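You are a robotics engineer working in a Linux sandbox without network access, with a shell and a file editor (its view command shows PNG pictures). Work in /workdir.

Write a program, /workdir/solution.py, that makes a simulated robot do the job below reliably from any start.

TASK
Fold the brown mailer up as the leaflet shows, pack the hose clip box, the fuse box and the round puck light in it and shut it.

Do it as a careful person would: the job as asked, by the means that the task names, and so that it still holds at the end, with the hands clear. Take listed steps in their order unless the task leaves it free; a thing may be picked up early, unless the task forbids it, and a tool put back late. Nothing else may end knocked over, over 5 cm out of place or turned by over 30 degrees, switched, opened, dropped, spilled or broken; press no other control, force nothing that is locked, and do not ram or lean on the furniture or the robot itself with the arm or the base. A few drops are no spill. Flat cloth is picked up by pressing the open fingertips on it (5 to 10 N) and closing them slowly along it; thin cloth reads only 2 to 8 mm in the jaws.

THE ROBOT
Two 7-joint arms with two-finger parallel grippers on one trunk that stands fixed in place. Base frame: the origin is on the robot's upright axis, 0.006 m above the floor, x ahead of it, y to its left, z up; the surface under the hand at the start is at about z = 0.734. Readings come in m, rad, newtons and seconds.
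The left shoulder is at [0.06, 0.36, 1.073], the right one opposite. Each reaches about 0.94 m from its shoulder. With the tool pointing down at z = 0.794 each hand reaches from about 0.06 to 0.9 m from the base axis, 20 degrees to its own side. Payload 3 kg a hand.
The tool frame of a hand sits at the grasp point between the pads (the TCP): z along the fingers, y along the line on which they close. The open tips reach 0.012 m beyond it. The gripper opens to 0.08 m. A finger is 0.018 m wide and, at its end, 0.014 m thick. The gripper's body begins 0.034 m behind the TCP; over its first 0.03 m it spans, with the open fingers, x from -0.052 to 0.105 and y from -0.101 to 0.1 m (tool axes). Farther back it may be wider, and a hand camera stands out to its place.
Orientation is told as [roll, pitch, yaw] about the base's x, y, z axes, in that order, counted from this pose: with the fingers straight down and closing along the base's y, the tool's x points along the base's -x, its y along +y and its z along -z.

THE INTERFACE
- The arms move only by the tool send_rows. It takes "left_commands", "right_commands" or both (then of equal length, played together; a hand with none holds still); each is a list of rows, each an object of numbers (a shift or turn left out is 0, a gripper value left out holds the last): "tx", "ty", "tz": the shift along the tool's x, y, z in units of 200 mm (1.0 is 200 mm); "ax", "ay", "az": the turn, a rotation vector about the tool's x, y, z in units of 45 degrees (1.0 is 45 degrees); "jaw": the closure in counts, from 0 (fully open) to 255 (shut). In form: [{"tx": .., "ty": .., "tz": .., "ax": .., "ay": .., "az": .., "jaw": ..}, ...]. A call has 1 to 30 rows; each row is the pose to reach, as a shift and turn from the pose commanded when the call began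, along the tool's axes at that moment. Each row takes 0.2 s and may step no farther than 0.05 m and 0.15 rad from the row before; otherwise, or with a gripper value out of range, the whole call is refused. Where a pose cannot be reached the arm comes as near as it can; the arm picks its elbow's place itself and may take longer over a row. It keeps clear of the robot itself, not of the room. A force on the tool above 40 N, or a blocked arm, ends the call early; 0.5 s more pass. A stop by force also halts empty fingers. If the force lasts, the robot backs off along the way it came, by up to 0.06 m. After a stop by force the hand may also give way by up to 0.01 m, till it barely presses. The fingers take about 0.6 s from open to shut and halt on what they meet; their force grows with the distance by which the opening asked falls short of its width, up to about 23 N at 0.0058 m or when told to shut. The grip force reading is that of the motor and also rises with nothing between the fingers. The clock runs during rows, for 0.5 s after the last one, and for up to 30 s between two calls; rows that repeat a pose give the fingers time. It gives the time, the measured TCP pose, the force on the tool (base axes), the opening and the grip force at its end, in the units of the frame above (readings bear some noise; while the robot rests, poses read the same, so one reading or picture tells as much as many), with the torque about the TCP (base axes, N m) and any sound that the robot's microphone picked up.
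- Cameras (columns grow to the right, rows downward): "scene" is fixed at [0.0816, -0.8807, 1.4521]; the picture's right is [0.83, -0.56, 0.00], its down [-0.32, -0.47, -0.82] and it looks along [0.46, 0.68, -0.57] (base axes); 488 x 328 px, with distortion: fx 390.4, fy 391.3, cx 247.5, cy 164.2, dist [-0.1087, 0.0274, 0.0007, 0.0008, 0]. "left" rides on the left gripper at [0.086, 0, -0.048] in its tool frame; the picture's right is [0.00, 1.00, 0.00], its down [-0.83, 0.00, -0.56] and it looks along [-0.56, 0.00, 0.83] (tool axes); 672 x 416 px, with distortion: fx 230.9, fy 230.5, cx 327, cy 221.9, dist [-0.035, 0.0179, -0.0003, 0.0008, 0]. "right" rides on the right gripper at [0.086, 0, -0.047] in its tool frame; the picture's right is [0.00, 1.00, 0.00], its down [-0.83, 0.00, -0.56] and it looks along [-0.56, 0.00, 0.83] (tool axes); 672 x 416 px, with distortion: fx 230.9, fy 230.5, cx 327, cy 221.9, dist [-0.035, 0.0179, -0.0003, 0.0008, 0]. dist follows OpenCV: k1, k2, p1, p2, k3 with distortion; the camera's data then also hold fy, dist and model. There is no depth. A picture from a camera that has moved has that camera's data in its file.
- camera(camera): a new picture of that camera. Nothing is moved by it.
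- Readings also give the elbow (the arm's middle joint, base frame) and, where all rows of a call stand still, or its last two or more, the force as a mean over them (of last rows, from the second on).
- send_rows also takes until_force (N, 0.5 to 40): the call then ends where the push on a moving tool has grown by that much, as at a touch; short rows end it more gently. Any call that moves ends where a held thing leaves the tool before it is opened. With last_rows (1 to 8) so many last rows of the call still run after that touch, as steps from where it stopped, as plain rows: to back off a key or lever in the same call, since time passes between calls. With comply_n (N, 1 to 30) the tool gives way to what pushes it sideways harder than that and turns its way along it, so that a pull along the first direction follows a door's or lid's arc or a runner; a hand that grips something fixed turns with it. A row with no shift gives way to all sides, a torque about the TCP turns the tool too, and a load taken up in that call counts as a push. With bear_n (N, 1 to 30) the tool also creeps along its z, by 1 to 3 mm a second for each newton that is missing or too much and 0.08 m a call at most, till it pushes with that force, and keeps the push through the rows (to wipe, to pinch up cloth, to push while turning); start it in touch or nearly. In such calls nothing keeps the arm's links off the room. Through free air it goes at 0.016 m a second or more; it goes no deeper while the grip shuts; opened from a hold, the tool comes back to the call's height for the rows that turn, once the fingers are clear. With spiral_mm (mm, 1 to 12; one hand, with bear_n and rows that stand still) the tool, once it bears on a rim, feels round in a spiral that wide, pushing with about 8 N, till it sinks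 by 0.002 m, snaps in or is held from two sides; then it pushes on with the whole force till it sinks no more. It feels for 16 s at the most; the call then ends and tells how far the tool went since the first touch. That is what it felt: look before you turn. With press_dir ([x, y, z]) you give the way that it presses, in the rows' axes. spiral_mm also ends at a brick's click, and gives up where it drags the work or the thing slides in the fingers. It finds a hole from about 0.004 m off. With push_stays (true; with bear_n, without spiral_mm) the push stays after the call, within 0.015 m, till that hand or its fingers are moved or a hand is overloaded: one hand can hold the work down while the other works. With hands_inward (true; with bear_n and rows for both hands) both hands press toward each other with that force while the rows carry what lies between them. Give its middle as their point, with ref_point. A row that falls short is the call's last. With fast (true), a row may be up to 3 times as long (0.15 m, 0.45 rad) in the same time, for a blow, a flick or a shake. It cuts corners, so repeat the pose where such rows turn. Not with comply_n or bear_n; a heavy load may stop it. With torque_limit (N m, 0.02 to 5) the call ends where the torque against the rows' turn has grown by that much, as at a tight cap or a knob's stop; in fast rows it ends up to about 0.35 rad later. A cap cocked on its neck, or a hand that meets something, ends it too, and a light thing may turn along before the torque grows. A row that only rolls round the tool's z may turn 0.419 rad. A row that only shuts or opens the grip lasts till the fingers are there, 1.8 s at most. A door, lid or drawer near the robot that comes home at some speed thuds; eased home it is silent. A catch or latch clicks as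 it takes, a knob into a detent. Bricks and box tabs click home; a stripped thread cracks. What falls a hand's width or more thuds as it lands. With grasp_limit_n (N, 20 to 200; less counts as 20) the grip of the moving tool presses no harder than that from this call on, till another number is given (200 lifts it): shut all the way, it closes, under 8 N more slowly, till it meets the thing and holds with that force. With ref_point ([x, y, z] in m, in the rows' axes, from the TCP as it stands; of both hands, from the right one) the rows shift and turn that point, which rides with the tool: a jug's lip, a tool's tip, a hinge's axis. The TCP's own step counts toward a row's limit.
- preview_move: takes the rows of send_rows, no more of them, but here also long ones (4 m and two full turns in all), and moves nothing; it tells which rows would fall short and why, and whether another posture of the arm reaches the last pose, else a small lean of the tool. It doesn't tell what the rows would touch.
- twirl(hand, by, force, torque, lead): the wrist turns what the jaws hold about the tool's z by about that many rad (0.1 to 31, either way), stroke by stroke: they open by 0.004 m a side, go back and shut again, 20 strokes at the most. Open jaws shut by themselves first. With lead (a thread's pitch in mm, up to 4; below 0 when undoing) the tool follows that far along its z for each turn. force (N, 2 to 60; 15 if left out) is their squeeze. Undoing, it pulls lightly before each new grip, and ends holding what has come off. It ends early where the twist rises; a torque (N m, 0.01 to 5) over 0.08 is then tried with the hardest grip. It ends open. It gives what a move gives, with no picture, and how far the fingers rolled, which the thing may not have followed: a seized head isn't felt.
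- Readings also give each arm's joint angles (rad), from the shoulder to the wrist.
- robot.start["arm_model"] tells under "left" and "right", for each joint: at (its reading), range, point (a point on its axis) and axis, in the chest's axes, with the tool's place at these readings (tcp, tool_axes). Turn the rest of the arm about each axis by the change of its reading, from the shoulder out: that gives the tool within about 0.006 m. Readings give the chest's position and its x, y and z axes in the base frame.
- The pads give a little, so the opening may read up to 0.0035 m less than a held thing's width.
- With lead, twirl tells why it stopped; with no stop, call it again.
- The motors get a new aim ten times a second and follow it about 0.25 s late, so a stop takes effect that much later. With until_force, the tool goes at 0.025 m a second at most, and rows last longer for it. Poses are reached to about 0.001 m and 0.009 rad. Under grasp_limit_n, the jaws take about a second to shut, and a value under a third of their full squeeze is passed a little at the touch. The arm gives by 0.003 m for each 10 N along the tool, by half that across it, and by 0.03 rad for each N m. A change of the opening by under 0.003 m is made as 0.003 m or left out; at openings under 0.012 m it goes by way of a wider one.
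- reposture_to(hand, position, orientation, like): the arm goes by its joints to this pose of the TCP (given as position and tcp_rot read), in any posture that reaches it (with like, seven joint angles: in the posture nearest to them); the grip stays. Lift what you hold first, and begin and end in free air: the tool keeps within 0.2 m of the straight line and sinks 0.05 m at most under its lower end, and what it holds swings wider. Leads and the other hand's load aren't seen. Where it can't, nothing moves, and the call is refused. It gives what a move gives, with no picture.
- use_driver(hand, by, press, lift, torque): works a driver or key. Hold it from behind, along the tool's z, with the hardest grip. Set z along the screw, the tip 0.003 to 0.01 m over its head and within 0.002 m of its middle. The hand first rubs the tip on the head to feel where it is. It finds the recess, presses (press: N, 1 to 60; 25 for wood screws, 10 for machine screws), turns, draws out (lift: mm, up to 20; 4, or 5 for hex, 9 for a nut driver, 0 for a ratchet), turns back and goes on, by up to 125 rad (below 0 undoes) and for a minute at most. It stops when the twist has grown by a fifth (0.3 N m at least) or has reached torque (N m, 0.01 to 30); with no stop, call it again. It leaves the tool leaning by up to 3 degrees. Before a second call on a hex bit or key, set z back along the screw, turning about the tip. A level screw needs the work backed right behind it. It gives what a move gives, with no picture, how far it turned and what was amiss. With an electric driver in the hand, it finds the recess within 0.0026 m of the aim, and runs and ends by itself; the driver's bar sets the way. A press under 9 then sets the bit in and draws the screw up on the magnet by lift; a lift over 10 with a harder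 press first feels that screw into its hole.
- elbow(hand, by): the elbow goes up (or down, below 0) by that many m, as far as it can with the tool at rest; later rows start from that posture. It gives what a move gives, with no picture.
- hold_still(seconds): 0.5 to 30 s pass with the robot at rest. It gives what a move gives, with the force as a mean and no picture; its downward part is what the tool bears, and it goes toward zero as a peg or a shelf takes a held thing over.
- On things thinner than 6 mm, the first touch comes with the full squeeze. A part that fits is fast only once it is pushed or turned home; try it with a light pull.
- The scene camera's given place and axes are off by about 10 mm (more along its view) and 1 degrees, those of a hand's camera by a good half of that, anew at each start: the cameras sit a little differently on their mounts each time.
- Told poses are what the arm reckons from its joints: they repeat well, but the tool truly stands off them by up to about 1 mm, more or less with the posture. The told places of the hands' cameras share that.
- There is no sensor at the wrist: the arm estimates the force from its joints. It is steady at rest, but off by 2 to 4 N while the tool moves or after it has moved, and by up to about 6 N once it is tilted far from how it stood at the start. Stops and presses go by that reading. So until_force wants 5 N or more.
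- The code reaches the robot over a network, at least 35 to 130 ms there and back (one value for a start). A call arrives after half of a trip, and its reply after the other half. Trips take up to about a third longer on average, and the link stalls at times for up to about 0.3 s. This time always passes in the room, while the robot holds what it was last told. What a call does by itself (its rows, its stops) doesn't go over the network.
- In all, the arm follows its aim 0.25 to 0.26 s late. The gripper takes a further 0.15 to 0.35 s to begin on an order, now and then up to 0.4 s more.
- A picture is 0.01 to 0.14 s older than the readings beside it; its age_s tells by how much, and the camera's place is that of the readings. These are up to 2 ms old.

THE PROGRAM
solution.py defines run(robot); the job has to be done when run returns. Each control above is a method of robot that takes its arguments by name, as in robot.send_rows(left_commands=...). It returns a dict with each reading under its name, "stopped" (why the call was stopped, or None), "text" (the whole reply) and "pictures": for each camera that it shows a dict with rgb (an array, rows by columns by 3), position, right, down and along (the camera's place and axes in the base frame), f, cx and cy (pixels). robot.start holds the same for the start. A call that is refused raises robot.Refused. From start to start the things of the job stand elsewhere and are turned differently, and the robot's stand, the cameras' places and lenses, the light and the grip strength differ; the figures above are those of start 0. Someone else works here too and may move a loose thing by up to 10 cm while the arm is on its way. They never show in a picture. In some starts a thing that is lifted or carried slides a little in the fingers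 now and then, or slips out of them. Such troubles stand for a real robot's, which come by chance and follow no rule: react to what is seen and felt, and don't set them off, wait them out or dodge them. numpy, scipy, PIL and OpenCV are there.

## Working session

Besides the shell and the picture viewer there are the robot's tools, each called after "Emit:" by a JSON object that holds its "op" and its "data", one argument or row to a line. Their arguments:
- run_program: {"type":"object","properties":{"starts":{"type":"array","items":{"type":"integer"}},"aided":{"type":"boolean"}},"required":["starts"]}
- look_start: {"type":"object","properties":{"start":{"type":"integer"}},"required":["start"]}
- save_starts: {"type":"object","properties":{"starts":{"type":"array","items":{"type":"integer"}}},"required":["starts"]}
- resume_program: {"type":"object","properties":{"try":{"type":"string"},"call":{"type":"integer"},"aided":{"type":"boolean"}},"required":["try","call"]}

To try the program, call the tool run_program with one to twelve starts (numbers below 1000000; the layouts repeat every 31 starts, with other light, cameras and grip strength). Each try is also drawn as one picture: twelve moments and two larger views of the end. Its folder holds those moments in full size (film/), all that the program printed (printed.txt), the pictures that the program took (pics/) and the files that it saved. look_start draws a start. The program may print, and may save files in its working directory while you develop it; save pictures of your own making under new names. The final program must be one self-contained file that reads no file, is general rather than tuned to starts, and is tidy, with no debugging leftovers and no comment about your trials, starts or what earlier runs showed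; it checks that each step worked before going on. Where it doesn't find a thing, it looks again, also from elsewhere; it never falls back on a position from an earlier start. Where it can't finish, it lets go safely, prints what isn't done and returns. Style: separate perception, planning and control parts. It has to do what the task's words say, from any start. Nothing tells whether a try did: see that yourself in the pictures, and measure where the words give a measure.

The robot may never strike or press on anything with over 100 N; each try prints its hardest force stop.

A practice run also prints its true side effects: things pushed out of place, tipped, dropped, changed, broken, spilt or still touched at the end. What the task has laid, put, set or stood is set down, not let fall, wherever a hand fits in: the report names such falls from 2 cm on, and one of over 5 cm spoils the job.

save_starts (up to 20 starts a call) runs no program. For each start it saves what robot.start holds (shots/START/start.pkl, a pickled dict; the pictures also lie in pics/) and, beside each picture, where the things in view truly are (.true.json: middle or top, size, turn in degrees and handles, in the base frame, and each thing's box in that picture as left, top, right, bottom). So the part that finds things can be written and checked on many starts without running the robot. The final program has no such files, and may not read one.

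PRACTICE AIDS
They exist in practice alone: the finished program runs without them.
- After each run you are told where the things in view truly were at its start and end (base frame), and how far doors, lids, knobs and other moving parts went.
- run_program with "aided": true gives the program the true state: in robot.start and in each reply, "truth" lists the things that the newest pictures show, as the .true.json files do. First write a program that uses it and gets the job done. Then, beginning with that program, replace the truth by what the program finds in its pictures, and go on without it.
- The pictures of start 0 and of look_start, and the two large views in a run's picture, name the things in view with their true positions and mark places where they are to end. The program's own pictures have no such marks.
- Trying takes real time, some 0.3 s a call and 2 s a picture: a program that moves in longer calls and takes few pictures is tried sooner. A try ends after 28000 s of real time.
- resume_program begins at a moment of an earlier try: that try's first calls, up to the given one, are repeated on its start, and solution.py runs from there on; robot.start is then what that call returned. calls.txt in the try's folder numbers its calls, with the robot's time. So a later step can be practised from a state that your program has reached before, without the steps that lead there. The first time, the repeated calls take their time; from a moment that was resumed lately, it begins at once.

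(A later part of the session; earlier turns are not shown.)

```bash
cd /workdir && cat src/e_job.py
```

```text
# ======================================================================================================
# The job: each step is looked at, done, and looked at again
# ======================================================================================================

TRIES = 4
EAR_IN = 76  # an ear that is bent less bars the side wall
# creases: the angles that the step aims at; done: whether what was last seen and heard is good enough.
Step = namedtuple("Step", "name site act creases done")
# way: the base-frame poses by which the hand has come since it took the thing.
Load = namedtuple("Load", "hand thing way")


def attempt(name, act):
    """Act; tell whether it went as planned."""
    try:
        act()
    except Setback as setback:
        print(f"While trying to {name}: {setback}")
        return False
    return True


class Job:
    def __init__(self, robot):
        self.link, self.scene = Link(robot), Scene()
        self.views = []  # the latest look from above
        self.load = None  # the thing last picked up

    def steps(self):
        steps = [
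            Step("raise the front wall", FRONT_SITE, self.raise_front_wall, {"front wall": 85},
                 lambda: self.bent("front wall", 72)),
            Step("ease the tuck's crease", BACK_SITE, self.ease_tuck, {"tuck": 20}, lambda: self.bent("tuck", 13)),
            Step("raise the back wall", BACK_SITE, self.raise_back_wall, {"back wall": 86, "lid": 0, "tuck": 21},
                 lambda: self.bent("back wall", 62)),
        ]
        for side, back in ((LEFT, 66), (RIGHT, 88)):
            ears = {f"{side} back ear": 88, f"{side} front ear": 88}
            walls = {f"{side} outer wall": 90, f"{side} wall top": 89, f"{side} inner wall": 91}
            steps += [
                Step(f"fold in the {side} ears", SIDE_SITE[side], partial(self.fold_ears, side), {**ears, "back wall": back},
                     lambda ears=ears: all(self.bent(ear, EAR_IN) for ear in ears)),
                Step("set the back wall upright", SIDE_SITE[side], partial(self.nudge_back_wall, side), {"back wall": 86},
                     lambda: self.bent("back wall", 80)),
                Step(f"roll in the {side} wall", SIDE_SITE[side], partial(self.roll_side, side, walls), walls,
                     lambda side=side: side in self.scene.latched and self.bent(f"{side} outer wall", 82)),
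            ]
        steps += [Step(f"pack the {thing.name}", BOX_SITE, partial(self.pack, thing), {}, partial(self.is_packed, thing))
                  for thing in THINGS]
        steps += [Step(f"fold the {side} wing", BOX_SITE, partial(self.fold_wing, side), {f"{side} wing": 92, "tuck": 14},
                       partial(self.bent, f"{side} wing", 84)) for side in HANDS]
        return steps + [
            Step("fold the tuck", SHUT_SITE, self.fold_tuck, {"tuck": 52}, lambda: self.bent("tuck", 40)),
            Step("shut the lid", SHUT_SITE, self.shut_lid, {"lid": 90, "tuck": 90}, lambda: self.bent("lid", 86)),
        ]

    def bent(self, crease, least):
        return self.scene.mailer[crease] >= least

    def perform(self, step):
        for _ in range(TRIES):
            if step.done():
                return
            self.bring_to(step.site)
            self.look(step.creases, likely=attempt(step.name, step.act))
        if not step.done():
            raise Setback(f"could not {step.name}")

    # ---- Hands ----

    def hands(self, worker=LEFT):
        """The working hand and its helper, in the mailer's frame."""
        frame = Frame.of(self.scene.mailer)
        return [Hand(self.link, side, frame, mirrored=worker == RIGHT) for side in (worker, OTHER[worker])]

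    def table_hand(self, side):
        """A hand in the base frame, with heights counted from the table."""
        return Hand(self.link, side, Frame(z=self.scene.mailer["z"] if self.scene.mailer else TABLE_HEIGHT))

    def move_pair(self, x, y, apart_by, yaw, lean):
        """Both hands at cruising height, on either side of a point and turned alike."""
        x, y = np.clip(x, 440, 660), np.clip(y, -100, 100)
        self.link.play({side: self.table_hand(side).cruise_path(Pose((x, y + s * apart_by / 2), attitude(s * yaw, lean), OPEN))
                        for side, s in SIGN.items()}, rest=2)
        for side in HANDS:
            self.link.settle(side)

    def standby_pose(self, side):
        s = SIGN[side]
        extra = np.clip(s * self.scene.mailer["y"], 0, 200) if self.scene.mailer else 0
        return Pose((520, s * (310 + extra), CRUISE), attitude(-50 * s, -10), OPEN)

    def stand_by(self):
        """Both hands from over the mailer to their own sides, with the elbows out."""
        self.link.play({side: [self.table_hand(side).to_base(self.standby_pose(side))] for side in HANDS})
        for side in HANDS:
            self.link.swing_elbow(side)

    def make_way(self, side):
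        """Take an idle hand farther out than it stands by."""
        hand = self.table_hand(side)
        if hand.is_up():
            standby = self.standby_pose(side)
            hand.approach(standby._replace(place=vec(*standby.place) + (0, 110 * SIGN[side], 0)))

    def lift_away(self, hand):
        if 1.5 < hand.pose.gap < 20:
            hand.set_gap(45)
        hand.rise(12, 6)
        clear = Pose((*hand.aim.place[:2], max(150, hand.aim.place[2])))
        hand.travel(clear, hand.from_base(hand.overhead(hand.aim._replace(gap=None))), step=30)
        hand.approach(self.standby_pose(hand.side))

    def withdraw(self):
        """Let go and take the hands up and aside, the higher one first."""
        if self.load and self.holds_load():
            attempt(f"put the {self.load.thing.name} back", self.put_back)
        self.load = None
        for hand in 3 * sorted(map(self.table_hand, HANDS), key=lambda hand: -hand.pose.place[2]):
            if not hand.is_up() and not attempt("withdraw", partial(self.lift_away, hand)):
                attempt("make way", partial(self.make_way, OTHER[hand.side]))

    # ---- Looking ----

    def view(self, side):
        return self.link.view(self.scene.cameras[side])

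    def view_pair(self, *pose):
        self.move_pair(*pose)
        return [self.view(side) for side in HANDS]

    def survey(self):
        """Find the blank, feel the table's height, and work out how the cameras sit and where there is room."""
        self.link.play({side: [Pose(vec(*self.link.aim[side].place[:2], TABLE_HEIGHT + CRUISE))] for side in HANDS})
        for x in (500, 560, 450, 500):
            views = self.view_pair(x, 0, 560, 0, -20) + self.view_pair(x, 0, 560, 0, 15)
            if not self.scene.find_blank(views):
                continue
            hub = spread_over([place_of(self.scene.mailer)], [HUB])[0, 0]
            self.stand_by()
            hand = self.table_hand(LEFT if hub[1] > 0 else RIGHT)
            hand.approach(Pose((*hub, 35), attitude(-45 * SIGN[hand.side]), 0))
            self.scene.mailer["z"] += hand.feel_level(40) - CARD
            self.withdraw()
            for pose in ((440, -160, 0), (400, -90, 0), (300, 0, -25)):
                views += self.view_pair(min(hub[0], 560), hub[1], *pose)
            if self.scene.calibrate(views, self.scene.mailer, 0.1):
                self.scene.table, self.views = Table(views, self.scene.mailer), views[-2:]
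                return
        raise Setback("could not find the flat mailer")

    def look(self, hoped=None, likely=False):
        """Take the hands off and find the mailer from above."""
        self.withdraw()
        x, y, _ = place_of(self.scene.mailer)
        # An ear that still sticks out shows against the table only from behind and above its own side.
        side_views = self.view_pair(x + 130, y, 380, -90, 0) if any("ear" in crease for crease in hoped or ()) else []
        x = min(560, x + (-50 if self.bent("back wall", 45) else 50))
        for pose in ((x, y, 300, 0, -25), (x, y, 440, -70, 0), (500, 0, 560, 0, -20)):
            self.views = self.view_pair(*pose)
            if self.scene.locate_mailer(self.views + side_views, hoped, likely):
                return
        raise Setback("lost sight of the mailer")

    def confirm(self, side):
        """See with a hand that stands by that the mailer still lies where it was."""
        known = self.scene.mailer
        found = self.scene.locate_mailer([self.view(side)])
        seen, self.scene.mailer = self.scene.mailer, known
        if found and apart(known, seen) > 8:
            raise Setback("the mailer has moved")

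    def things_on_table(self):
        seen = {thing: self.scene.locate_thing(thing, self.views) for thing in THINGS}
        return {thing: state for thing, state in seen.items() if state and not self.in_box(state)}

    def in_box(self, state):
        u, v, _ = Frame.of(self.scene.mailer).inward(Frame.of(state).origin)
        return abs(u) < 55 and abs(v) < 90

    def is_packed(self, thing):
        state = self.scene.locate_thing(thing, self.views, CARD)
        return bool(state) and self.in_box(state)

    def search(self, thing):
        state = self.scene.locate_thing(thing, self.views)
        for pose in ((480, 0, 800, 0, -25), (560, 0, 700, 0, 0), (560, 0, 400, -90, 0)):
            state = state or self.scene.locate_thing(thing, self.view_pair(*pose))
        if not state:
            raise Setback(f"the {thing.name} is not to be seen")
        return state

    # ---- Holding and moving the mailer ----

    def pin(self, helper, pose):
        """Press the flat card on the table."""
        helper.approach(pose._replace(place=vec(*pose.place) + (0, 0, 30)))
        helper.creep(pose)
        helper.feel_level()
        helper.bear_down(20)
        self.confirm(OTHER[helper.side])

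    def grip_card(self, helper, above, path):
        helper.approach(*above)
        helper.creep(*path)
        helper.set_gap(0, grasp_limit_n=200)
        if not 1.5 < helper.pose.gap < 6:
            raise Setback("the grip missed the card")
        self.confirm(OTHER[helper.side])

    def grip_front_wall(self, helper, v=78, lean=-20):
        """The hand leans along the wall, because pads set square to the card's edge can snag on it."""
        bend = min(self.scene.mailer["front wall"], 90)
        above = FrontWall.grip(bend, v, lean, 42)
        self.grip_card(helper, [Pose((-90, v - lean, 135), above.axes, 50), above], [FrontWall.grip(bend, v, lean)])
        helper.follow([FrontWall.grip(90, v, lean)], 2)

    def bring_to(self, site):
        """Slide the mailer to where the step can be done, after setting aside what lies in the way."""
        table, slack = self.scene.table, 15
        for _ in range(14):
            mailer = self.scene.mailer
            present = place_of(mailer)
            goal = present if self.bent("back wall", 60) and self.bent("lid", 15) else site.choose(table, present, slack)
            route = present[None] if goal is present else plan_slide(table, mailer, goal)
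            zone = zone_of(mailer, route, site)
            ahead = zone | zone_ahead(table, site)
            # While the blank lies flat, everything is within reach; so room is made then for the later steps too.
            clearance = Table.distances(~(zone if self.bent("front wall", 30) else ahead))
            in_the_way = [thing for thing, state in self.things_on_table().items()
                          if Table.read(clearance, rim(thing.solids(state)[0], 10)).min() < 12]
            self.stand_by()
            try:
                if in_the_way:
                    self.set_aside(in_the_way[0], ahead)
                elif goal is present:
                    return
                else:
                    slack *= 1.6
                    (self.slide_by_wall if self.bent("front wall", 60) else self.slide_flat)(route)
            except Setback as setback:
                print(f"While making room: {setback}")
            self.look()
        raise Setback("the mailer did not get to its place")

    def slide_flat(self, route):
        """Steer the blank by its edges, with the fingertips just clear of the table."""
        hands, paths = list(map(self.table_hand, HANDS)), notch_paths(self.scene.table, route)
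        if not paths[LEFT]:
            raise Setback("there is no room to steer the blank")
        for hand in hands:
            start = paths[hand.side][0]
            hand.approach(start._replace(place=start.place + (0, 0, 30)))
            hand.creep(Pose(start.place + (0, 0, 4)))
            if Table.read(self.scene.table.inside, start.place[None]) > 20:
                hand.find_table()
            hand.follow([start], 1)
        if self.link.play({hand.side: list(map(hand.to_base, paths[hand.side])) for hand in hands}, 10, doubts=1, until_force=9):
            raise Setback("the blank caught on something")

    def slide_by_wall(self, route):
        turning = abs(route[-1, 2] - route[0, 2]) > 30 or route[0, 2] > 45
        side = LEFT if turning or route[:, 1].mean() > 0 else RIGHT
        hand = self.hands(side)[0]
        self.grip_front_wall(hand, 25, 12)
        self.make_way(OTHER[side])
        grip = hand.aim._replace(gap=None)
        path = [Hand(self.link, side, Frame(*place, self.scene.mailer["z"]), side == RIGHT).to_base(grip) for place in route]
        if self.link.play({side: path}, 10):
            raise Setback("the mailer slipped from the fingers")
        hand.frame = Frame(*route[-1], self.scene.mailer["z"])
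        hand.set_gap(45)
        hand.travel(Pose(hand.aim.place + (0, 0, 50)), Pose(hand.aim.place + (-30, 0, 80)), step=20)

    # ---- Folding the box ----

    def raise_front_wall(self):
        worker, helper = self.hands(LEFT if self.scene.mailer["y"] < 25 else RIGHT)
        self.pin(helper, FrontWall.HOLD)
        worker.approach(Pose((-150, 170, 260), attitude(-45), OPEN), FrontWall.at(0, 77, rise=110), FrontWall.at(0, 77, rise=30))
        worker.creep(FrontWall.at(0, 77, rise=5))
        worker.find_table()
        if not self.bent("front wall", 15):
            worker.follow([FrontWall.at(0, 61.5)], 1.2)
            worker.follow(FrontWall.lift() + [FrontWall.at(40, 80)], 4)
        worker.follow([FrontWall.at(8, 80, 92), FrontWall.at(0, 70, 92, 2)], 30)
        worker.follow(FrontWall.overfold(), 10)
        self.link.wait(6)
        worker.follow(FrontWall.leave(), 15)

    def ease_tuck(self):
        worker, helper = self.hands()
        self.pin(helper, BackWall.HOLD_LID)
        worker.travel(Pose((250, 240, 150), attitude(-90), 0), BackWall.at((328, 80), 150), BackWall.tuck_edge(0, 71, 30))
        worker.creep(BackWall.tuck_edge(0, 71, 5))
        worker.find_table()
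        worker.follow([BackWall.tuck_edge(0, 57)], 1.5)
        worker.follow([BackWall.tuck_edge(a, 57) for a in range(3, 52, 3)] + [BackWall.tuck_edge(40, 80)], 4)
        worker.travel(Pose((300, 200, 150)), Pose((200, 260, 200)))

    def raise_back_wall(self):
        worker, helper = self.hands()
        self.pin(helper, BackWall.HOLD_SIDE)
        worker.travel(Pose((250, 240, 280), attitude(-90), 0), BackWall.at((326, 100), 100), BackWall.at((326, 30)))
        worker.creep(BackWall.at((324, 1.5)))
        worker.follow(BackWall.take_up(), 3)
        worker.follow(BackWall.raise_up(), 12)
        worker.follow([BackWall.over(135, 235, gap) for gap in range(10, 81, 10)], 3)
        worker.follow(BackWall.slide_down(), 8)
        worker.follow([BackWall.over(a, 54) for a in (140, 144, 149)], 3)
        self.link.wait(6)
        worker.follow([Pose((120, 20, 70)), Pose((200, 20, 150))], 15)

    def nudge_back_wall(self, side):
        worker, helper = self.hands(side)
        self.grip_front_wall(self.hands(helper.side)[0])
        helper.bear_down(15)
        behind = BackWall.nudge(self.scene.mailer["back wall"] - 10)
        worker.approach(behind)
        worker.follow([BackWall.nudge(80, 0.6), BackWall.nudge(93, 1), BackWall.nudge(70)], 12)
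        worker.travel(Pose((190, 40, 300)))

    def lead_round(self, worker, name, pose_at, top):
        """Take a flap between the fingers from its free end, bend it to the top angle and let the crease set."""
        first = np.interp(self.scene.mailer[name], (0, 40, 90), (-19, 30, 80))
        start, outward = pose_at(first), turn(2, max(first, 0))
        worker.approach(start._replace(place=start.place + outward @ (-30, 90, 80)), Pose(start.place + outward @ (0, 50, 10)))
        worker.creep(start)
        worker.follow([pose_at(a) for a in np.arange(top, first, -10)[::-1]], 12)
        self.link.wait(5)
        worker.follow([pose_at(a) for a in np.linspace(top - 20, 80, 5)], 15)

    def fold_ears(self, side):
        worker, helper = self.hands(side)
        self.grip_front_wall(self.hands(helper.side)[0])
        helper.bear_down(15)
        if not self.bent(f"{side} back ear", EAR_IN):
            # Until one side is latched, the push on the ear tips the back wall outward.
            back = self.scene.mailer["back wall"]
            tipped = [88] * 3 if self.scene.latched else [back - 2, min(back, 76), min(back, 66)]
            self.lead_round(worker, f"{side} back ear", lambda a: back_ear(a, np.interp(a, (0, 90, 150), tipped)), 150)
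            worker.rise(40)
            worker.travel(Pose((-20, 130, 110), attitude(), 0))
        else:
            worker.approach(Pose((-60, 170, 110), attitude(), 0))
        if not self.bent(f"{side} front ear", EAR_IN):
            start = front_ear(-25)
            worker.travel(Pose(start.place + (0, 0, 40)))
            worker.creep(start)
            worker.follow([front_ear(a) for a in (*range(-20, 91, 10), *range(92, 153, 10))], 12)
            self.link.wait(5)
            worker.follow([front_ear(a) for a in (140, 120, 100, 92, 90, 75)], 15)

    def roll_side(self, side, walls):
        worker, helper = self.hands(side)
        self.grip_front_wall(self.hands(helper.side)[0])
        helper.bear_down(15)
        if self.bent(f"{side} outer wall", 82):
            worker.approach(SideWall.astride(50, 97, 110))
            worker.creep(SideWall.astride(50, 97, 46))
        else:
            if sum(self.scene.mailer[crease] for crease in walls) > 140:
                worker.approach(SideWall.push_up()[0])
                worker.creep(*SideWall.push_up(), force=20)
            else:
                self.roll_up(worker)
            worker.creep(*SideWall.turn_down(worker.pose.gap), force=20)
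            worker.follow([SideWall.astride(gap, z=43) for gap in (26, 20, 14)], 40, rest=3)
        if self.latch(worker):
            squared = ("front wall", "back wall", f"{side} front ear", f"{side} back ear")
            self.scene.latched.add(side)
            self.scene.mailer.update(walls, **dict.fromkeys(squared, 89.5))
        worker.set_gap(44)
        worker.rise(70)
        worker.travel(Pose((-30, 220, 170)))

    def roll_up(self, worker):
        worker.approach(SideWall.at((259, 30)))
        worker.creep(SideWall.at((259, 5)))
        worker.find_table()
        if not self.bent(f"{worker.side} inner wall", 12):
            worker.follow([SideWall.edge(0, 67)], 1.5)
            worker.follow([SideWall.edge(a, 67 + a / 25) for a in range(3, 49, 3)], 4)
            worker.follow([SideWall.at(point) for point in ((240, 42), (254, 25), (254, 1))], 12)
        worker.follow([SideWall.edge(a, 69, -8) for a in range(8, 71, 6)], 8)
        worker.follow([SideWall.face(0, 8, a, along) for a, along in ((70, 60), (80, 58), (92, 57), (96, 52))], 6)
        worker.follow(SideWall.roll(), 12)

    def latch(self, worker):
        """Square the wall's top under the palm, squeeze the tabs over their slots and press till they click."""
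        def square():
            worker.follow([SideWall.astride(38, 99)], 40, rest=3)
            worker.bear(28, 25)

        def squeeze(pinch):
            worker.follow([SideWall.astride(gap) for gap in (26, 18, 12, 0)], 40, rest=3)
            worker.set_gap(pinch, 5)
            worker.bear(22, 12)
            worker.set_gap(34)
            worker.bear(26, 12)

        before = self.link.clicks
        for pinch in SideWall.PINCHES:
            for press, lift in ((square, 13), (partial(squeeze, pinch), 16)):
                worker.rise(lift if attempt("latch the wall", press) else 5)
                if self.link.clicks >= before + 2:
                    return True
        return False

    # ---- Packing ----

    def pick(self, thing, state):
        """Take a thing off the table; gives the hand, a little above where the thing lay."""
        table, mailer = self.scene.table, self.scene.mailer
        hand = self.table_hand(LEFT if state["y"] > mailer["y"] else RIGHT)
        neighbours = [place_of(seen)[:2] for other, seen in self.things_on_table().items() if other != thing]
        yaw = grip_yaw(headroom(table, mailer), thing, state, neighbours, hand.side)
        hover = Pose((state["x"], state["y"], 120), attitude(yaw), OPEN)
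        if hand_room(beside_card(mailer), hover.place, yaw) < -5:
            self.slide_by_wall(plan_slide(table, mailer, retreat(table, mailer, hover.place[:2])))
            raise Setback(f"the {thing.name} lay too close to the mailer")
        hand.approach(hover)
        state = self.scene.locate_thing(thing, [self.view(hand.side)])
        if not state or np.linalg.norm(place_of(state)[:2] - hover.place[:2]) > 15:
            raise Setback(f"the {thing.name} is no longer where it was")
        axes = attitude(yaw if thing.round else yaw + wrap(state["yaw"] - yaw, 180)) @ CARRY
        hand.travel(Pose((state["x"], state["y"], 45), axes, thing.width + 24))
        if not self.view(hand.side).shows(thing.colour, thing.solids(state)):
            raise Setback(f"the {thing.name} is not between the fingers")
        hand.creep(Pose((state["x"], state["y"], TIP + GRIP_HEIGHT)), force=8)
        hand.set_gap(0, 1, grasp_limit_n=20)
        self.load = Load(hand, thing, [])
        if not self.holds_load():
            hand.set_gap(OPEN)
            raise Setback(f"the grip missed the {thing.name}")
        return hand

    def holds_load(self):
        return -8 < self.load.hand.pose.gap - self.load.thing.width < 3

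    def carry(self, hand, *path):
        for pose in path:
            self.load.way.append(self.link.aim[hand.side]._replace(gap=None))
            hand.follow([pose], 20, rest=1)
            if not self.holds_load():
                raise Setback(f"the {self.load.thing.name} slipped from the fingers")

    def set_down(self, pose):
        hand, thing, _ = self.load
        hand.probe(pose)
        hand.set_gap(thing.width + 24)

    def put_back(self):
        hand, _, way = self.load
        origin, *others = map(hand.from_base, way or [self.link.aim[hand.side]])
        for pose in others[::-1]:
            hand.follow([pose], 20)
        self.set_down(origin)

    def set_aside(self, thing, zone):
        """Move a thing out of the zone."""
        table, mailer, things = self.scene.table, self.scene.mailer, self.things_on_table()
        hand = self.pick(thing, things.pop(thing))
        start = hand.aim.place
        spot = parking_place(table, zone, start[:2], [place_of(state)[:2] for state in things.values()], hand.side)
        via = detour(headroom(table, mailer), start[:2], spot)
        self.carry(hand, *(Pose((*point, start[2] + 23)) for point in (start[:2], via, spot)))
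        self.set_down(Pose((*spot, start[2] + 0.5)))

    def pack(self, thing):
        state = self.search(thing)
        self.stand_by()
        picker = self.pick(thing, state)
        origin = picker.aim.place[:2]
        hand, slot = Hand(self.link, picker.side, Frame.of(self.scene.mailer)), slot_pose(thing)
        gate = Pose((-40, 250 * SIGN[hand.side], 50), attitude() @ CARRY)
        via = detour(headroom(self.scene.table, self.scene.mailer), origin, hand.to_base(gate).place[:2])
        self.carry(picker, Pose((*origin, 50)), Pose((*via, 50)))
        self.carry(hand, gate)
        self.confirm(OTHER[hand.side])
        seat = None if thing.round else seat_in_hand(thing, self.view(hand.side), self.link.pose(hand.side))
        if seat and (abs(seat["shift"] - 2) > 9 or seat["drop"] > 7 or abs(seat["tilt"]) > 12):
            raise Setback(f"the {thing.name} has slid in the fingers")
        above = vec(slot.place[0] - 8, 0.9 * slot.place[1], 110)
        self.carry(hand, Pose((-40, 170 * SIGN[hand.side], 107)), Pose(above, slot.axes))
        self.link.settle(hand.side)
        if hand.probe(slot) and hand.pose.place[2] > slot.place[2] + 40:
            raise Setback("the way into the mailer is barred")
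        hand.follow([Pose(hand.aim.place - (0, 2 * np.sign(SLOTS[thing][1]), 0), gap=thing.width + 7)], 5, rest=3)
        hand.travel(Pose(above + (-5, 0, 20), attitude() @ CARRY), step=15)
        hand.travel(Pose(above + (-40, 0, 60)))

    # ---- Shutting ----

    def fold_wing(self, side):
        worker, helper = self.hands(side)
        axes = attitude(-90, 0, -28)
        self.grip_card(self.hands(helper.side)[0], [Pose((40, 200, 280), axes, 60), Pose((55, 130, 250))],
                       [Pose((55, 73, 226)), Pose((68, 73, 226), gap=30)])
        helper.bear_down(11)
        self.lead_round(worker, f"{side} wing", wing, 162)
        worker.travel(Pose(wing(80).place + (-45, 0, 20)), Pose((-40, 250, 240)))

    def fold_tuck(self):
        worker = self.hands()[1]
        now = self.scene.mailer["tuck"]
        worker.approach(Lid.palm(now, 25))
        worker.follow([Lid.palm(now, 3)] + [Lid.palm(a) for a in np.arange(now + 4, 41, 4)], 4)
        worker.follow([Lid.palm(a) for a in range(45, 106, 10)], 10)
        worker.follow([Lid.palm(a) for a in range(95, 44, -10)] + [Lid.palm(50, 60)], 15)

    def shut_lid(self):
        helper, worker = self.hands()
        lid, tuck = np.clip(self.scene.mailer["lid"], 0, 58), self.scene.mailer["tuck"]
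        helper.approach(Lid.backstop(245, 115))
        worker.approach(Lid.front_tip(lid, tuck, rise=30))
        self.confirm(worker.side)
        worker.creep(Lid.front_tip(lid, tuck), *Lid.swing(lid), force=20)
        helper.travel(Lid.backstop(110), Lid.backstop(85), step=20)
        helper.follow([Lid.backstop(65.8)], 3)
        lid = max(lid, 50)
        try:
            worker.creep(*(Lid.front_tip(lid, tuck) for tuck in (85, 95, 105, 113)), force=20)
            worker.creep(*(Lid.both_tips(a, 113) for a in (55, 60, 65) if a > lid), Lid.both_tips(71, 110), force=20)
            worker.follow([Lid.rear_tip(71, lean, gap) for lean, gap in ((24, 48), (16, 54), (8, 58))], 3, rest=2)
        except Setback:
            worker.set_gap(OPEN)
            raise
        finally:
            helper.travel(Lid.backstop(200, 100))
        worker.follow([Lid.rear_tip(80, 3), Lid.rear_tip(88, -3), Lid.rear_tip(91, -3)], 3, until_force=15)
        worker.bear(12)
        self.link.wait(6)
        worker.rise(40)


def run(robot):
    job = Job(robot)
    steps = job.steps()
    try:
        job.survey()
        while steps:
            job.perform(steps[0])
            steps.pop(0)
        print("The mailer is folded, packed and shut.")
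    except Setback as setback:
        print(f"Stopped: {setback}. Not done: {', '.join(step.name for step in steps)}.")
    job.withdraw()
```

Emit:
{"op": "run_program", "data": {
  "starts": [368,367,366,344,345,359]
}}

```text
start 368: the program ran to its end; ended at 1264 s after 586 calls; force stops 0; side effects: none; picture: runs/076_start368/film.png
truly, at the start (base frame, m): brown mailer middle [0.539, -0.057, 0.737], turned -38.0 degrees; hose clip box middle [0.382, -0.392, 0.745], turned 51.0 degrees; brown mailer inside top [0.541, -0.054, 0.738], turned -38.0 degrees; fuse box middle [0.412, 0.187, 0.744], turned -5.0 degrees; round puck light middle [0.42, 0.31, 0.744], turned -160.0 degrees; brown mailer right front ear middle [0.582, -0.212, 0.737], turned to -0.0 degrees (shut 90.0, open 0.0); brown mailer right wall top middle [0.677, -0.164, 0.737], turned to 0.0 degrees (shut 90.0, open 0.0); brown mailer right inner wall middle [0.707, -0.186, 0.737], turned to 0.0 degrees (shut 90.0, open 0.0); brown mailer right outer wall middle [0.648, -0.141, 0.737], turned to 0.0 degrees (shut 90.0, open 0.0); mailer leaflet middle [0.714, -0.466, 0.868], turned -88.0 degrees; brown mailer front wall middle [0.479, -0.135, 0.737], turned to 0.0 degrees (shut 90.0, open 0.0); brown mailer right back ear middle [0.7, -0.059, 0.737], turned to 0.0 degrees (shut 90.0, open 0.0); brown mailer left lid wing middle [0.565, 0.169, 0.737], turned to 0.0 degrees (shut 90.0, open 0.0); brown mailer tuck flap middle [0.714, 0.17, 0.737], turned to -0.0 degrees (shut 90.0, open 0.0); brown mailer back wall middle [0.599, 0.021, 0.737], turned to -0.0 degrees (shut 90.0, open 0.0); brown mailer left back ear middle [0.496, 0.098, 0.737], turned to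 0.0 degrees (shut 90.0, open 0.0)
truly, at the end (base frame, m): brown mailer middle [0.511, -0.009, 0.737], turned 0.0 degrees; brown mailer left wall top middle [0.411, -0.01, 0.805], turned to 87.9 degrees (shut 90.0, open 0.0); brown mailer lid middle [0.511, -0.009, 0.802], turned to 91.0 degrees (shut 90.0, open 0.0); brown mailer front wall middle [0.512, -0.074, 0.77], turned to 89.3 degrees (shut 90.0, open 0.0); brown mailer back wall middle [0.511, 0.054, 0.771], turned to 91.1 degrees (shut 90.0, open 0.0); brown mailer tuck flap middle [0.512, -0.071, 0.769], turned to 88.6 degrees (shut 90.0, open 0.0); brown mailer left lid wing middle [0.42, -0.01, 0.777], turned to 92.0 degrees (shut 90.0, open 0.0); brown mailer left outer wall middle [0.408, -0.01, 0.771], turned to 89.6 degrees (shut 90.0, open 0.0); brown mailer right wall top middle [0.611, -0.009, 0.805], turned to 87.8 degrees (shut 90.0, open 0.0); brown mailer right inner wall middle [0.608, -0.009, 0.771], turned to 91.6 degrees (shut 90.0, open 0.0); brown mailer right outer wall middle [0.615, -0.009, 0.771], turned to 89.6 degrees (shut 90.0, open 0.0)
truly, parts that move: brown mailer right front ear turns from 90 (shut) to 0 (open) degrees: -0 at the start, -21.5 to 151.6 on the way, 89.6 at the end; brown mailer right wall top turns from 90 (shut) to 0 (open) degrees: 0 at the start, -0.1 to 91.4 on the way, 87.8 at the end; brown mailer right inner wall turns from 90 (shut) to 0 (open) degrees: 0 at the start, 0 to 137.2 on the way, 91.6 at the end; brown mailer right outer wall turns from 90 (shut) to 0 (open) degrees: 0 at the start, -0.2 to 90.5 on the way, 89.6 at the end; brown mailer front wall turns from 90 (shut) to 0 (open) degrees: 0 at the start, 0 to 144.2 on the way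, 89.3 at the end; brown mailer right back ear turns from 90 (shut) to 0 (open) degrees: 0 at the start, -23.7 to 148 on the way, 89.6 at the end; brown mailer left lid wing turns from 90 (shut) to 0 (open) degrees: 0 at the start, 0 to 158.8 on the way, 92 at the end; brown mailer tuck flap turns from 90 (shut) to 0 (open) degrees: -0 at the start, -0 to 110.4 on the way, 88.6 at the end

start 367: the program ran to its end; ended at 1316 s after 627 calls; force stops 0; side effects: none; picture: runs/076_start367/film.png
truly, at the start (base frame, m): brown mailer middle [0.629, 0.04, 0.733], turned 70.0 degrees; hose clip box middle [0.435, -0.203, 0.741], turned -61.0 degrees; brown mailer inside top [0.625, 0.042, 0.734], turned 70.0 degrees; fuse box middle [0.589, 0.349, 0.74], turned 115.0 degrees; round puck light middle [0.404, 0.342, 0.74], turned -137.0 degrees; brown mailer left back ear middle [0.494, -0.048, 0.733], turned to 0.0 degrees (shut 90.0, open 0.0); brown mailer left lid wing middle [0.405, -0.003, 0.733], turned to 0.0 degrees (shut 90.0, open 0.0); brown mailer left outer wall middle [0.582, -0.089, 0.733], turned to 0.0 degrees (shut 90.0, open 0.0); brown mailer left wall top middle [0.569, -0.124, 0.733], turned to 0.0 degrees (shut 90.0, open 0.0); brown mailer right back ear middle [0.582, 0.194, 0.733], turned to 0.0 degrees (shut 90.0, open 0.0); brown mailer right lid wing middle [0.486, 0.217, 0.733], turned to 0.0 degrees (shut 90.0, open 0.0); brown mailer left inner wall middle [0.557, -0.159, 0.733], turned to 0.0 degrees (shut 90.0, open 0.0); brown mailer right inner wall middle [0.701, 0.239, 0.733], turned to 0.0 degrees (shut 90.0, open 0.0); brown mailer right wall top middle [0.689, 0.205, 0.733], turned to 0.0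 degrees (shut 90.0, open 0.0); brown mailer back wall middle [0.537, 0.074, 0.733], turned to -0.0 degrees (shut 90.0, open 0.0); brown mailer right outer wall middle [0.676, 0.17, 0.733], turned to 0.0 degrees (shut 90.0, open 0.0)
truly, at the end (base frame, m): brown mailer middle [0.512, -0.007, 0.733], turned 0.0 degrees; brown mailer left wall top middle [0.412, -0.007, 0.801], turned to 87.5 degrees (shut 90.0, open 0.0); brown mailer lid middle [0.512, -0.007, 0.798], turned to 91.3 degrees (shut 90.0, open 0.0); brown mailer front wall middle [0.512, -0.072, 0.766], turned to 89.4 degrees (shut 90.0, open 0.0); brown mailer back wall middle [0.512, 0.056, 0.767], turned to 90.8 degrees (shut 90.0, open 0.0); brown mailer tuck flap middle [0.512, -0.068, 0.765], turned to 88.3 degrees (shut 90.0, open 0.0); brown mailer left lid wing middle [0.422, -0.007, 0.773], turned to 94.8 degrees (shut 90.0, open 0.0); brown mailer left outer wall middle [0.408, -0.007, 0.767], turned to 89.6 degrees (shut 90.0, open 0.0); brown mailer right wall top middle [0.612, -0.007, 0.801], turned to 88.1 degrees (shut 90.0, open 0.0); brown mailer right inner wall middle [0.608, -0.007, 0.767], turned to 91.3 degrees (shut 90.0, open 0.0); brown mailer right outer wall middle [0.615, -0.007, 0.767], turned to 89.6 degrees (shut 90.0, open 0.0)
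truly, parts that move: brown mailer left back ear turns from 90 (shut) to 0 (open) degrees: 0 at the start, -15.7 to 144.8 on the way, 89.6 at the end; brown mailer left lid wing turns from 90 (shut) to 0 (open) degrees: 0 at the start, -0.1 to 162.8 on the way, 94.8 at the end; brown mailer left outer wall turns from 90 (shut) to 0 (open) degrees: 0 at the start, 0 to 90.4 on the way, 89.6 at the end; brown mailer left wall top turns from 90 (shut) to 0 (open) degrees: 0 at the start, -0.2 to 89.1 on the way, 87.5 at the end; brown mailer right back ear turns from 90 (shut) to 0 (open) degrees: 0 at the start, -15.7 to 147.2 on the way, 89.6 at the end; brown mailer right lid wing turns from 90 (shut) to 0 (open) degrees: 0 at the start, 0 to 159.7 on the way, 92.1 at the end; brown mailer left inner wall turns from 90 (shut) to 0 (open) degrees: 0 at the start, 0 to 129 on the way, 91.9 at the end; brown mailer right inner wall turns from 90 (shut) to 0 (open) degrees: 0 at the start, 0 to 140 on the way, 91.3 at the end

start 366: the program ran to its end; ended at 1228 s after 585 calls; force stops 1, the hardest at 40 N; side effects: none; picture: runs/076_start366/film.png
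truly, at the start (base frame, m): brown mailer middle [0.376, 0.035, 0.737], turned -100.0 degrees; hose clip box middle [0.457, -0.247, 0.745], turned -100.0 degrees; brown mailer inside top [0.38, 0.035, 0.739], turned -100.0 degrees; fuse box middle [0.55, 0.225, 0.745], turned 167.0 degrees; round puck light middle [0.322, 0.331, 0.745], turned -81.0 degrees; brown mailer right lid wing middle [0.548, -0.115, 0.737], turned to 0.0 degrees (shut 90.0, open 0.0); brown mailer right back ear middle [0.449, -0.109, 0.737], turned to 0.0 degrees (shut 90.0, open 0.0); brown mailer left inner wall middle [0.414, 0.244, 0.737], turned to 0.0 degrees (shut 90.0, open 0.0); brown mailer right wall top middle [0.346, -0.137, 0.737], turned to 0.0 degrees (shut 90.0, open 0.0); brown mailer right inner wall middle [0.339, -0.173, 0.737], turned to 0.0 degrees (shut 90.0, open 0.0); brown mailer right outer wall middle [0.352, -0.1, 0.737], turned to 0.0 degrees (shut 90.0, open 0.0); brown mailer left back ear middle [0.494, 0.145, 0.737], turned to 0.0 degrees (shut 90.0, open 0.0); brown mailer left wall top middle [0.407, 0.207, 0.737], turned to 0.0 degrees (shut 90.0, open 0.0); brown mailer lid middle [0.568, 0.001, 0.737], turned to -0.0 degrees (shut 90.0, open 0.0); brown mailer back wall middle [0.473, 0.018, 0.737], turned to -0.0 degrees (shut 90.0, open 0.0); brown mailer left lid wing middle [0.589, 0.117, 0.737], turned to 0.0 degrees (shut 90.0, open 0.0)
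truly, at the end (base frame, m): brown mailer middle [0.502, -0.004, 0.737], turned 1.0 degrees; brown mailer left wall top middle [0.402, -0.005, 0.806], turned to 88.1 degrees (shut 90.0, open 0.0); brown mailer lid middle [0.502, -0.003, 0.803], turned to 91.1 degrees (shut 90.0, open 0.0); brown mailer back wall middle [0.501, 0.06, 0.772], turned to 91.0 degrees (shut 90.0, open 0.0); brown mailer front wall middle [0.503, -0.068, 0.771], turned to 89.3 degrees (shut 90.0, open 0.0); brown mailer tuck flap middle [0.503, -0.065, 0.77], turned to 88.5 degrees (shut 90.0, open 0.0); brown mailer left lid wing middle [0.412, -0.004, 0.778], turned to 94.3 degrees (shut 90.0, open 0.0); brown mailer left inner wall middle [0.406, -0.005, 0.772], turned to 91.3 degrees (shut 90.0, open 0.0); brown mailer right wall top middle [0.602, -0.003, 0.806], turned to 87.7 degrees (shut 90.0, open 0.0); brown mailer left outer wall middle [0.398, -0.005, 0.772], turned to 89.6 degrees (shut 90.0, open 0.0); brown mailer right inner wall middle [0.598, -0.003, 0.772], turned to 91.7 degrees (shut 90.0, open 0.0); brown mailer right outer wall middle [0.605, -0.003, 0.772], turned to 89.6 degrees (shut 90.0, open 0.0)
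truly, parts that move: brown mailer right lid wing turns from 90 (shut) to 0 (open) degrees: 0 at the start, 0 to 160.4 on the way, 93.3 at the end; brown mailer right back ear turns from 90 (shut) to 0 (open) degrees: 0 at the start, -19.8 to 149.2 on the way, 89.6 at the end; brown mailer left inner wall turns from 90 (shut) to 0 (open) degrees: 0 at the start, 0 to 130.4 on the way, 91.3 at the end; brown mailer right wall top turns from 90 (shut) to 0 (open) degrees: 0 at the start, -0.1 to 91.6 on the way, 87.7 at the end; brown mailer right inner wall turns from 90 (shut) to 0 (open) degrees: 0 at the start, 0 to 138.4 on the way, 91.7 at the end; brown mailer right outer wall turns from 90 (shut) to 0 (open) degrees: 0 at the start, -0.1 to 90.5 on the way, 89.6 at the end; brown mailer left back ear turns from 90 (shut) to 0 (open) degrees: 0 at the start, -19.8 to 147.3 on the way, 89.6 at the end; brown mailer left wall top turns from 90 (shut) to 0 (open) degrees: 0 at the start, -0.4 to 90.1 on the way, 88.1 at the end

start 344: the program ran to its end; ended at 1268 s after 600 calls; force stops 1, the hardest at 40 N; side effects: none; picture: runs/076_start344/film.png
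truly, at the start (base frame, m): brown mailer middle [0.608, 0.047, 0.738], turned 132.0 degrees; hose clip box middle [0.652, -0.318, 0.746], turned -123.0 degrees; brown mailer inside top [0.605, 0.045, 0.74], turned 132.0 degrees; fuse box middle [0.457, 0.369, 0.746], turned -98.0 degrees; round puck light middle [0.713, 0.295, 0.746], turned -78.0 degrees; brown mailer right inner wall middle [0.465, 0.204, 0.738], turned to 0.0 degrees (shut 90.0, open 0.0); brown mailer right wall top middle [0.49, 0.177, 0.738], turned to 0.0 degrees (shut 90.0, open 0.0); brown mailer left lid wing middle [0.543, -0.171, 0.738], turned to 0.0 degrees (shut 90.0, open 0.0); brown mailer lid middle [0.464, -0.084, 0.738], turned to 0.0 degrees (shut 90.0, open 0.0); brown mailer right outer wall middle [0.515, 0.149, 0.738], turned to 0.0 degrees (shut 90.0, open 0.0); brown mailer back wall middle [0.535, -0.019, 0.738], turned to -0.0 degrees (shut 90.0, open 0.0); brown mailer left back ear middle [0.623, -0.113, 0.738], turned to 0.0 degrees (shut 90.0, open 0.0); brown mailer right front ear middle [0.592, 0.208, 0.738], turned to -0.0 degrees (shut 90.0, open 0.0); brown mailer tuck flap middle [0.396, -0.146, 0.738], turned to -0.0 degrees (shut 90.0, open 0.0); brown mailer right back ear middle [0.45, 0.077, 0.738], turned to 0.0 degrees (shut 90.0, open 0.0); brown mailer right lid wing middle [0.384, 0.002, 0.738], turned to 0.0 degrees (shut 90.0, open 0.0)
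truly, at the end (base frame, m): brown mailer middle [0.512, 0.003, 0.738], turned 1.0 degrees; brown mailer left wall top middle [0.412, 0.002, 0.807], turned to 88.2 degrees (shut 90.0, open 0.0); brown mailer lid middle [0.512, 0.003, 0.804], turned to 91.0 degrees (shut 90.0, open 0.0); brown mailer back wall middle [0.512, 0.066, 0.773], turned to 91.1 degrees (shut 90.0, open 0.0); brown mailer front wall middle [0.513, -0.061, 0.772], turned to 89.3 degrees (shut 90.0, open 0.0); brown mailer tuck flap middle [0.513, -0.058, 0.771], turned to 88.6 degrees (shut 90.0, open 0.0); brown mailer left lid wing middle [0.422, 0.002, 0.779], turned to 92.6 degrees (shut 90.0, open 0.0); brown mailer left inner wall middle [0.416, 0.002, 0.773], turned to 91.2 degrees (shut 90.0, open 0.0); brown mailer left outer wall middle [0.409, 0.002, 0.773], turned to 89.6 degrees (shut 90.0, open 0.0); brown mailer right wall top middle [0.613, 0.005, 0.807], turned to 88.2 degrees (shut 90.0, open 0.0); brown mailer right inner wall middle [0.609, 0.004, 0.773], turned to 91.2 degrees (shut 90.0, open 0.0); brown mailer right outer wall middle [0.616, 0.005, 0.773], turned to 89.6 degrees (shut 90.0, open 0.0)
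truly, parts that move: brown mailer right inner wall turns from 90 (shut) to 0 (open) degrees: 0 at the start, 0 to 139.2 on the way, 91.2 at the end; brown mailer right wall top turns from 90 (shut) to 0 (open) degrees: 0 at the start, -0.2 to 91.1 on the way, 88.2 at the end; brown mailer left lid wing turns from 90 (shut) to 0 (open) degrees: 0 at the start, 0 to 158.6 on the way, 92.6 at the end; brown mailer lid turns from 90 (shut) to 0 (open) degrees: 0 at the start, -1.4 to 91.1 on the way, 91 at the end; brown mailer right outer wall turns from 90 (shut) to 0 (open) degrees: 0 at the start, -0.3 to 90.4 on the way, 89.6 at the end; brown mailer back wall turns from 90 (shut) to 0 (open) degrees: -0 at the start, -0 to 146.2 on the way, 91.1 at the end; brown mailer left back ear turns from 90 (shut) to 0 (open) degrees: 0 at the start, -23.4 to 149.5 on the way, 89.6 at the end; brown mailer right front ear turns from 90 (shut) to 0 (open) degrees: -0 at the start, -22.6 to 151.7 on the way, 89.6 at the end

start 345: the program ran to its end; ended at 605 s after 312 calls; force stops 0; side effects: none; picture: runs/076_start345/film.png
truly, at the start (base frame, m): brown mailer middle [0.608, 0.009, 0.743], turned 142.0 degrees; hose clip box middle [0.691, -0.286, 0.751], turned 55.0 degrees; brown mailer inside top [0.606, 0.006, 0.744], turned 142.0 degrees; fuse box middle [0.731, 0.205, 0.75], turned 21.0 degrees; round puck light middle [0.527, 0.3, 0.75], turned -67.0 degrees; brown mailer right inner wall middle [0.442, 0.14, 0.743], turned to 0.0 degrees (shut 90.0, open 0.0); brown mailer right front ear middle [0.567, 0.165, 0.743], turned to -0.0 degrees (shut 90.0, open 0.0); brown mailer right wall top middle [0.471, 0.117, 0.743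], turned to 0.0 degrees (shut 90.0, open 0.0); brown mailer left lid wing middle [0.58, -0.217, 0.743], turned to 0.0 degrees (shut 90.0, open 0.0); brown mailer right outer wall middle [0.5, 0.094, 0.743], turned to 0.0 degrees (shut 90.0, open 0.0); brown mailer lid middle [0.488, -0.144, 0.743], turned to 0.0 degrees (shut 90.0, open 0.0); brown mailer tuck flap middle [0.431, -0.217, 0.743], turned to -0.0 degrees (shut 90.0, open 0.0); brown mailer left back ear middle [0.649, -0.146, 0.743], turned to 0.0 degrees (shut 90.0, open 0.0); brown mailer back wall middle [0.547, -0.068, 0.743], turned to -0.0 degrees (shut 90.0, open 0.0); brown mailer right back ear middle [0.447, 0.013, 0.743], turned to 0.0 degrees (shut 90.0, open 0.0); brown mailer right lid wing middle [0.395, -0.072, 0.743], turned to 0.0 degrees (shut 90.0, open 0.0)
truly, at the end (base frame, m): brown mailer middle [0.608, 0.009, 0.743], turned 142.0 degrees; hose clip box middle [0.6, -0.37, 0.751], turned 55.0 degrees; brown mailer inside top [0.606, 0.006, 0.744], turned 142.0 degrees; fuse box middle [0.78, 0.301, 0.75], turned 21.0 degrees; round puck light middle [0.531, 0.429, 0.75], turned -67.0 degrees; brown mailer right front ear middle [0.567, 0.165, 0.743], turned to 0.0 degrees (shut 90.0, open 0.0); brown mailer lid middle [0.488, -0.144, 0.743], turned to 0.0 degrees (shut 90.0, open 0.0); brown mailer back wall middle [0.547, -0.068, 0.743], turned to -0.0 degrees (shut 90.0, open 0.0); brown mailer left lid wing middle [0.58, -0.217, 0.743], turned to 0.0 degrees (shut 90.0, open 0.0); brown mailer left back ear middle [0.649, -0.146, 0.743], turned to 0.0 degrees (shut 90.0, open 0.0); brown mailer right outer wall middle [0.5, 0.094, 0.743], turned to -0.0 degrees (shut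 90.0, open 0.0); brown mailer right wall top middle [0.471, 0.117, 0.743], turned to -0.0 degrees (shut 90.0, open 0.0); brown mailer right inner wall middle [0.442, 0.14, 0.743], turned to -0.0 degrees (shut 90.0, open 0.0); brown mailer front wall middle [0.668, 0.086, 0.743], turned to 0.0 degrees (shut 90.0, open 0.0); brown mailer tuck flap middle [0.431, -0.217, 0.743], turned to -0.0 degrees (shut 90.0, open 0.0); brown mailer left outer wall middle [0.716, -0.076, 0.743], turned to 0.0 degrees (shut 90.0, open 0.0)
truly, parts that move: brown mailer right inner wall turns from 90 (shut) to 0 (open) degrees: 0 at the start, 0 to 0 on the way, -0 at the end; brown mailer right front ear turns from 90 (shut) to 0 (open) degrees: -0 at the start, -0 to -0 on the way, 0 at the end; brown mailer right wall top turns from 90 (shut) to 0 (open) degrees: 0 at the start, 0 to 0 on the way, -0 at the end; brown mailer left lid wing turns from 90 (shut) to 0 (open) degrees: 0 at the start, 0 to 0 on the way, 0 at the end; brown mailer right outer wall turns from 90 (shut) to 0 (open) degrees: 0 at the start, 0 to 0 on the way, -0 at the end; brown mailer lid turns from 90 (shut) to 0 (open) degrees: 0 at the start, 0 to 0 on the way, 0 at the end; brown mailer tuck flap turns from 90 (shut) to 0 (open) degrees: -0 at the start, -0 to -0 on the way, -0 at the end; brown mailer left back ear turns from 90 (shut) to 0 (open) degrees: 0 at the start, 0 to 0 on the way, 0 at the end

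start 359: the program ran to its end; ended at 1240 s after 588 calls; force stops 1, the hardest at 40 N; side effects: none; picture: runs/076_start359/film.png
truly, at the start (base frame, m): brown mailer middle [0.49, -0.2, 0.732], turned -92.0 degrees; hose clip box middle [0.471, -0.513, 0.74], turned -50.0 degrees; brown mailer inside top [0.494, -0.2, 0.734], turned -92.0 degrees; fuse box middle [0.743, 0.0, 0.74], turned 155.0 degrees; round puck light middle [0.614, 0.148, 0.74], turned 136.0 degrees; brown mailer right inner wall middle [0.482, -0.412, 0.732], turned to 0.0 degrees (shut 90.0, open 0.0); brown mailer right wall top middle [0.483, -0.375, 0.732], turned to 0.0 degrees (shut 90.0, open 0.0); brown mailer right front ear middle [0.388, -0.325, 0.732], turned to -0.0 degrees (shut 90.0, open 0.0); brown mailer right outer wall middle [0.484, -0.338, 0.732], turned to 0.0 degrees (shut 90.0, open 0.0); brown mailer left inner wall middle [0.498, 0.011, 0.732], turned to 0.0 degrees (shut 90.0, open 0.0); brown mailer left wall top middle [0.497, -0.025, 0.732], turned to 0.0 degrees (shut 90.0, open 0.0); brown mailer left outer wall middle [0.495, -0.063, 0.732], turned to 0.0 degrees (shut 90.0, open 0.0); brown mailer right back ear middle [0.581, -0.333, 0.732], turned to 0.0 degrees (shut 90.0, open 0.0); brown mailer left front ear middle [0.398, -0.068, 0.732], turned to -0.0 degrees (shut 90.0, open 0.0); brown mailer left back ear middle [0.592, -0.075, 0.732], turned to 0.0 degrees (shut 90.0, open 0.0); brown mailer front wall middle [0.392, -0.196, 0.732], turned to 0.0 degrees (shut 90.0, open 0.0)
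truly, at the end (base frame, m): brown mailer middle [0.512, -0.003, 0.732], turned 0.0 degrees; brown mailer left wall top middle [0.411, -0.003, 0.801], turned to 87.7 degrees (shut 90.0, open 0.0); brown mailer lid middle [0.512, -0.002, 0.798], turned to 91.5 degrees (shut 90.0, open 0.0); brown mailer back wall middle [0.512, 0.061, 0.767], turned to 90.6 degrees (shut 90.0, open 0.0); brown mailer front wall middle [0.512, -0.067, 0.766], turned to 89.4 degrees (shut 90.0, open 0.0); brown mailer tuck flap middle [0.512, -0.064, 0.765], turned to 88.1 degrees (shut 90.0, open 0.0); brown mailer left lid wing middle [0.421, -0.002, 0.773], turned to 93.8 degrees (shut 90.0, open 0.0); brown mailer right wall top middle [0.612, -0.003, 0.801], turned to 87.8 degrees (shut 90.0, open 0.0); brown mailer left outer wall middle [0.408, -0.003, 0.767], turned to 89.6 degrees (shut 90.0, open 0.0); brown mailer right inner wall middle [0.608, -0.003, 0.767], turned to 91.5 degrees (shut 90.0, open 0.0); brown mailer right outer wall middle [0.615, -0.003, 0.767], turned to 89.6 degrees (shut 90.0, open 0.0)
truly, parts that move: brown mailer right inner wall turns from 90 (shut) to 0 (open) degrees: 0 at the start, 0 to 138.6 on the way, 91.5 at the end; brown mailer right wall top turns from 90 (shut) to 0 (open) degrees: 0 at the start, -0.1 to 91.8 on the way, 87.8 at the end; brown mailer right front ear turns from 90 (shut) to 0 (open) degrees: -0 at the start, -22.8 to 150.4 on the way, 89.6 at the end; brown mailer right outer wall turns from 90 (shut) to 0 (open) degrees: 0 at the start, 0 to 90.5 on the way, 89.6 at the end; brown mailer left inner wall turns from 90 (shut) to 0 (open) degrees: 0 at the start, 0 to 125.4 on the way, 91.7 at the end; brown mailer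 left wall top turns from 90 (shut) to 0 (open) degrees: 0 at the start, 0 to 90.1 on the way, 87.7 at the end; brown mailer left outer wall turns from 90 (shut) to 0 (open) degrees: 0 at the start, 0 to 90.4 on the way, 89.6 at the end; brown mailer right back ear turns from 90 (shut) to 0 (open) degrees: 0 at the start, -16.4 to 149 on the way, 89.6 at the end
```

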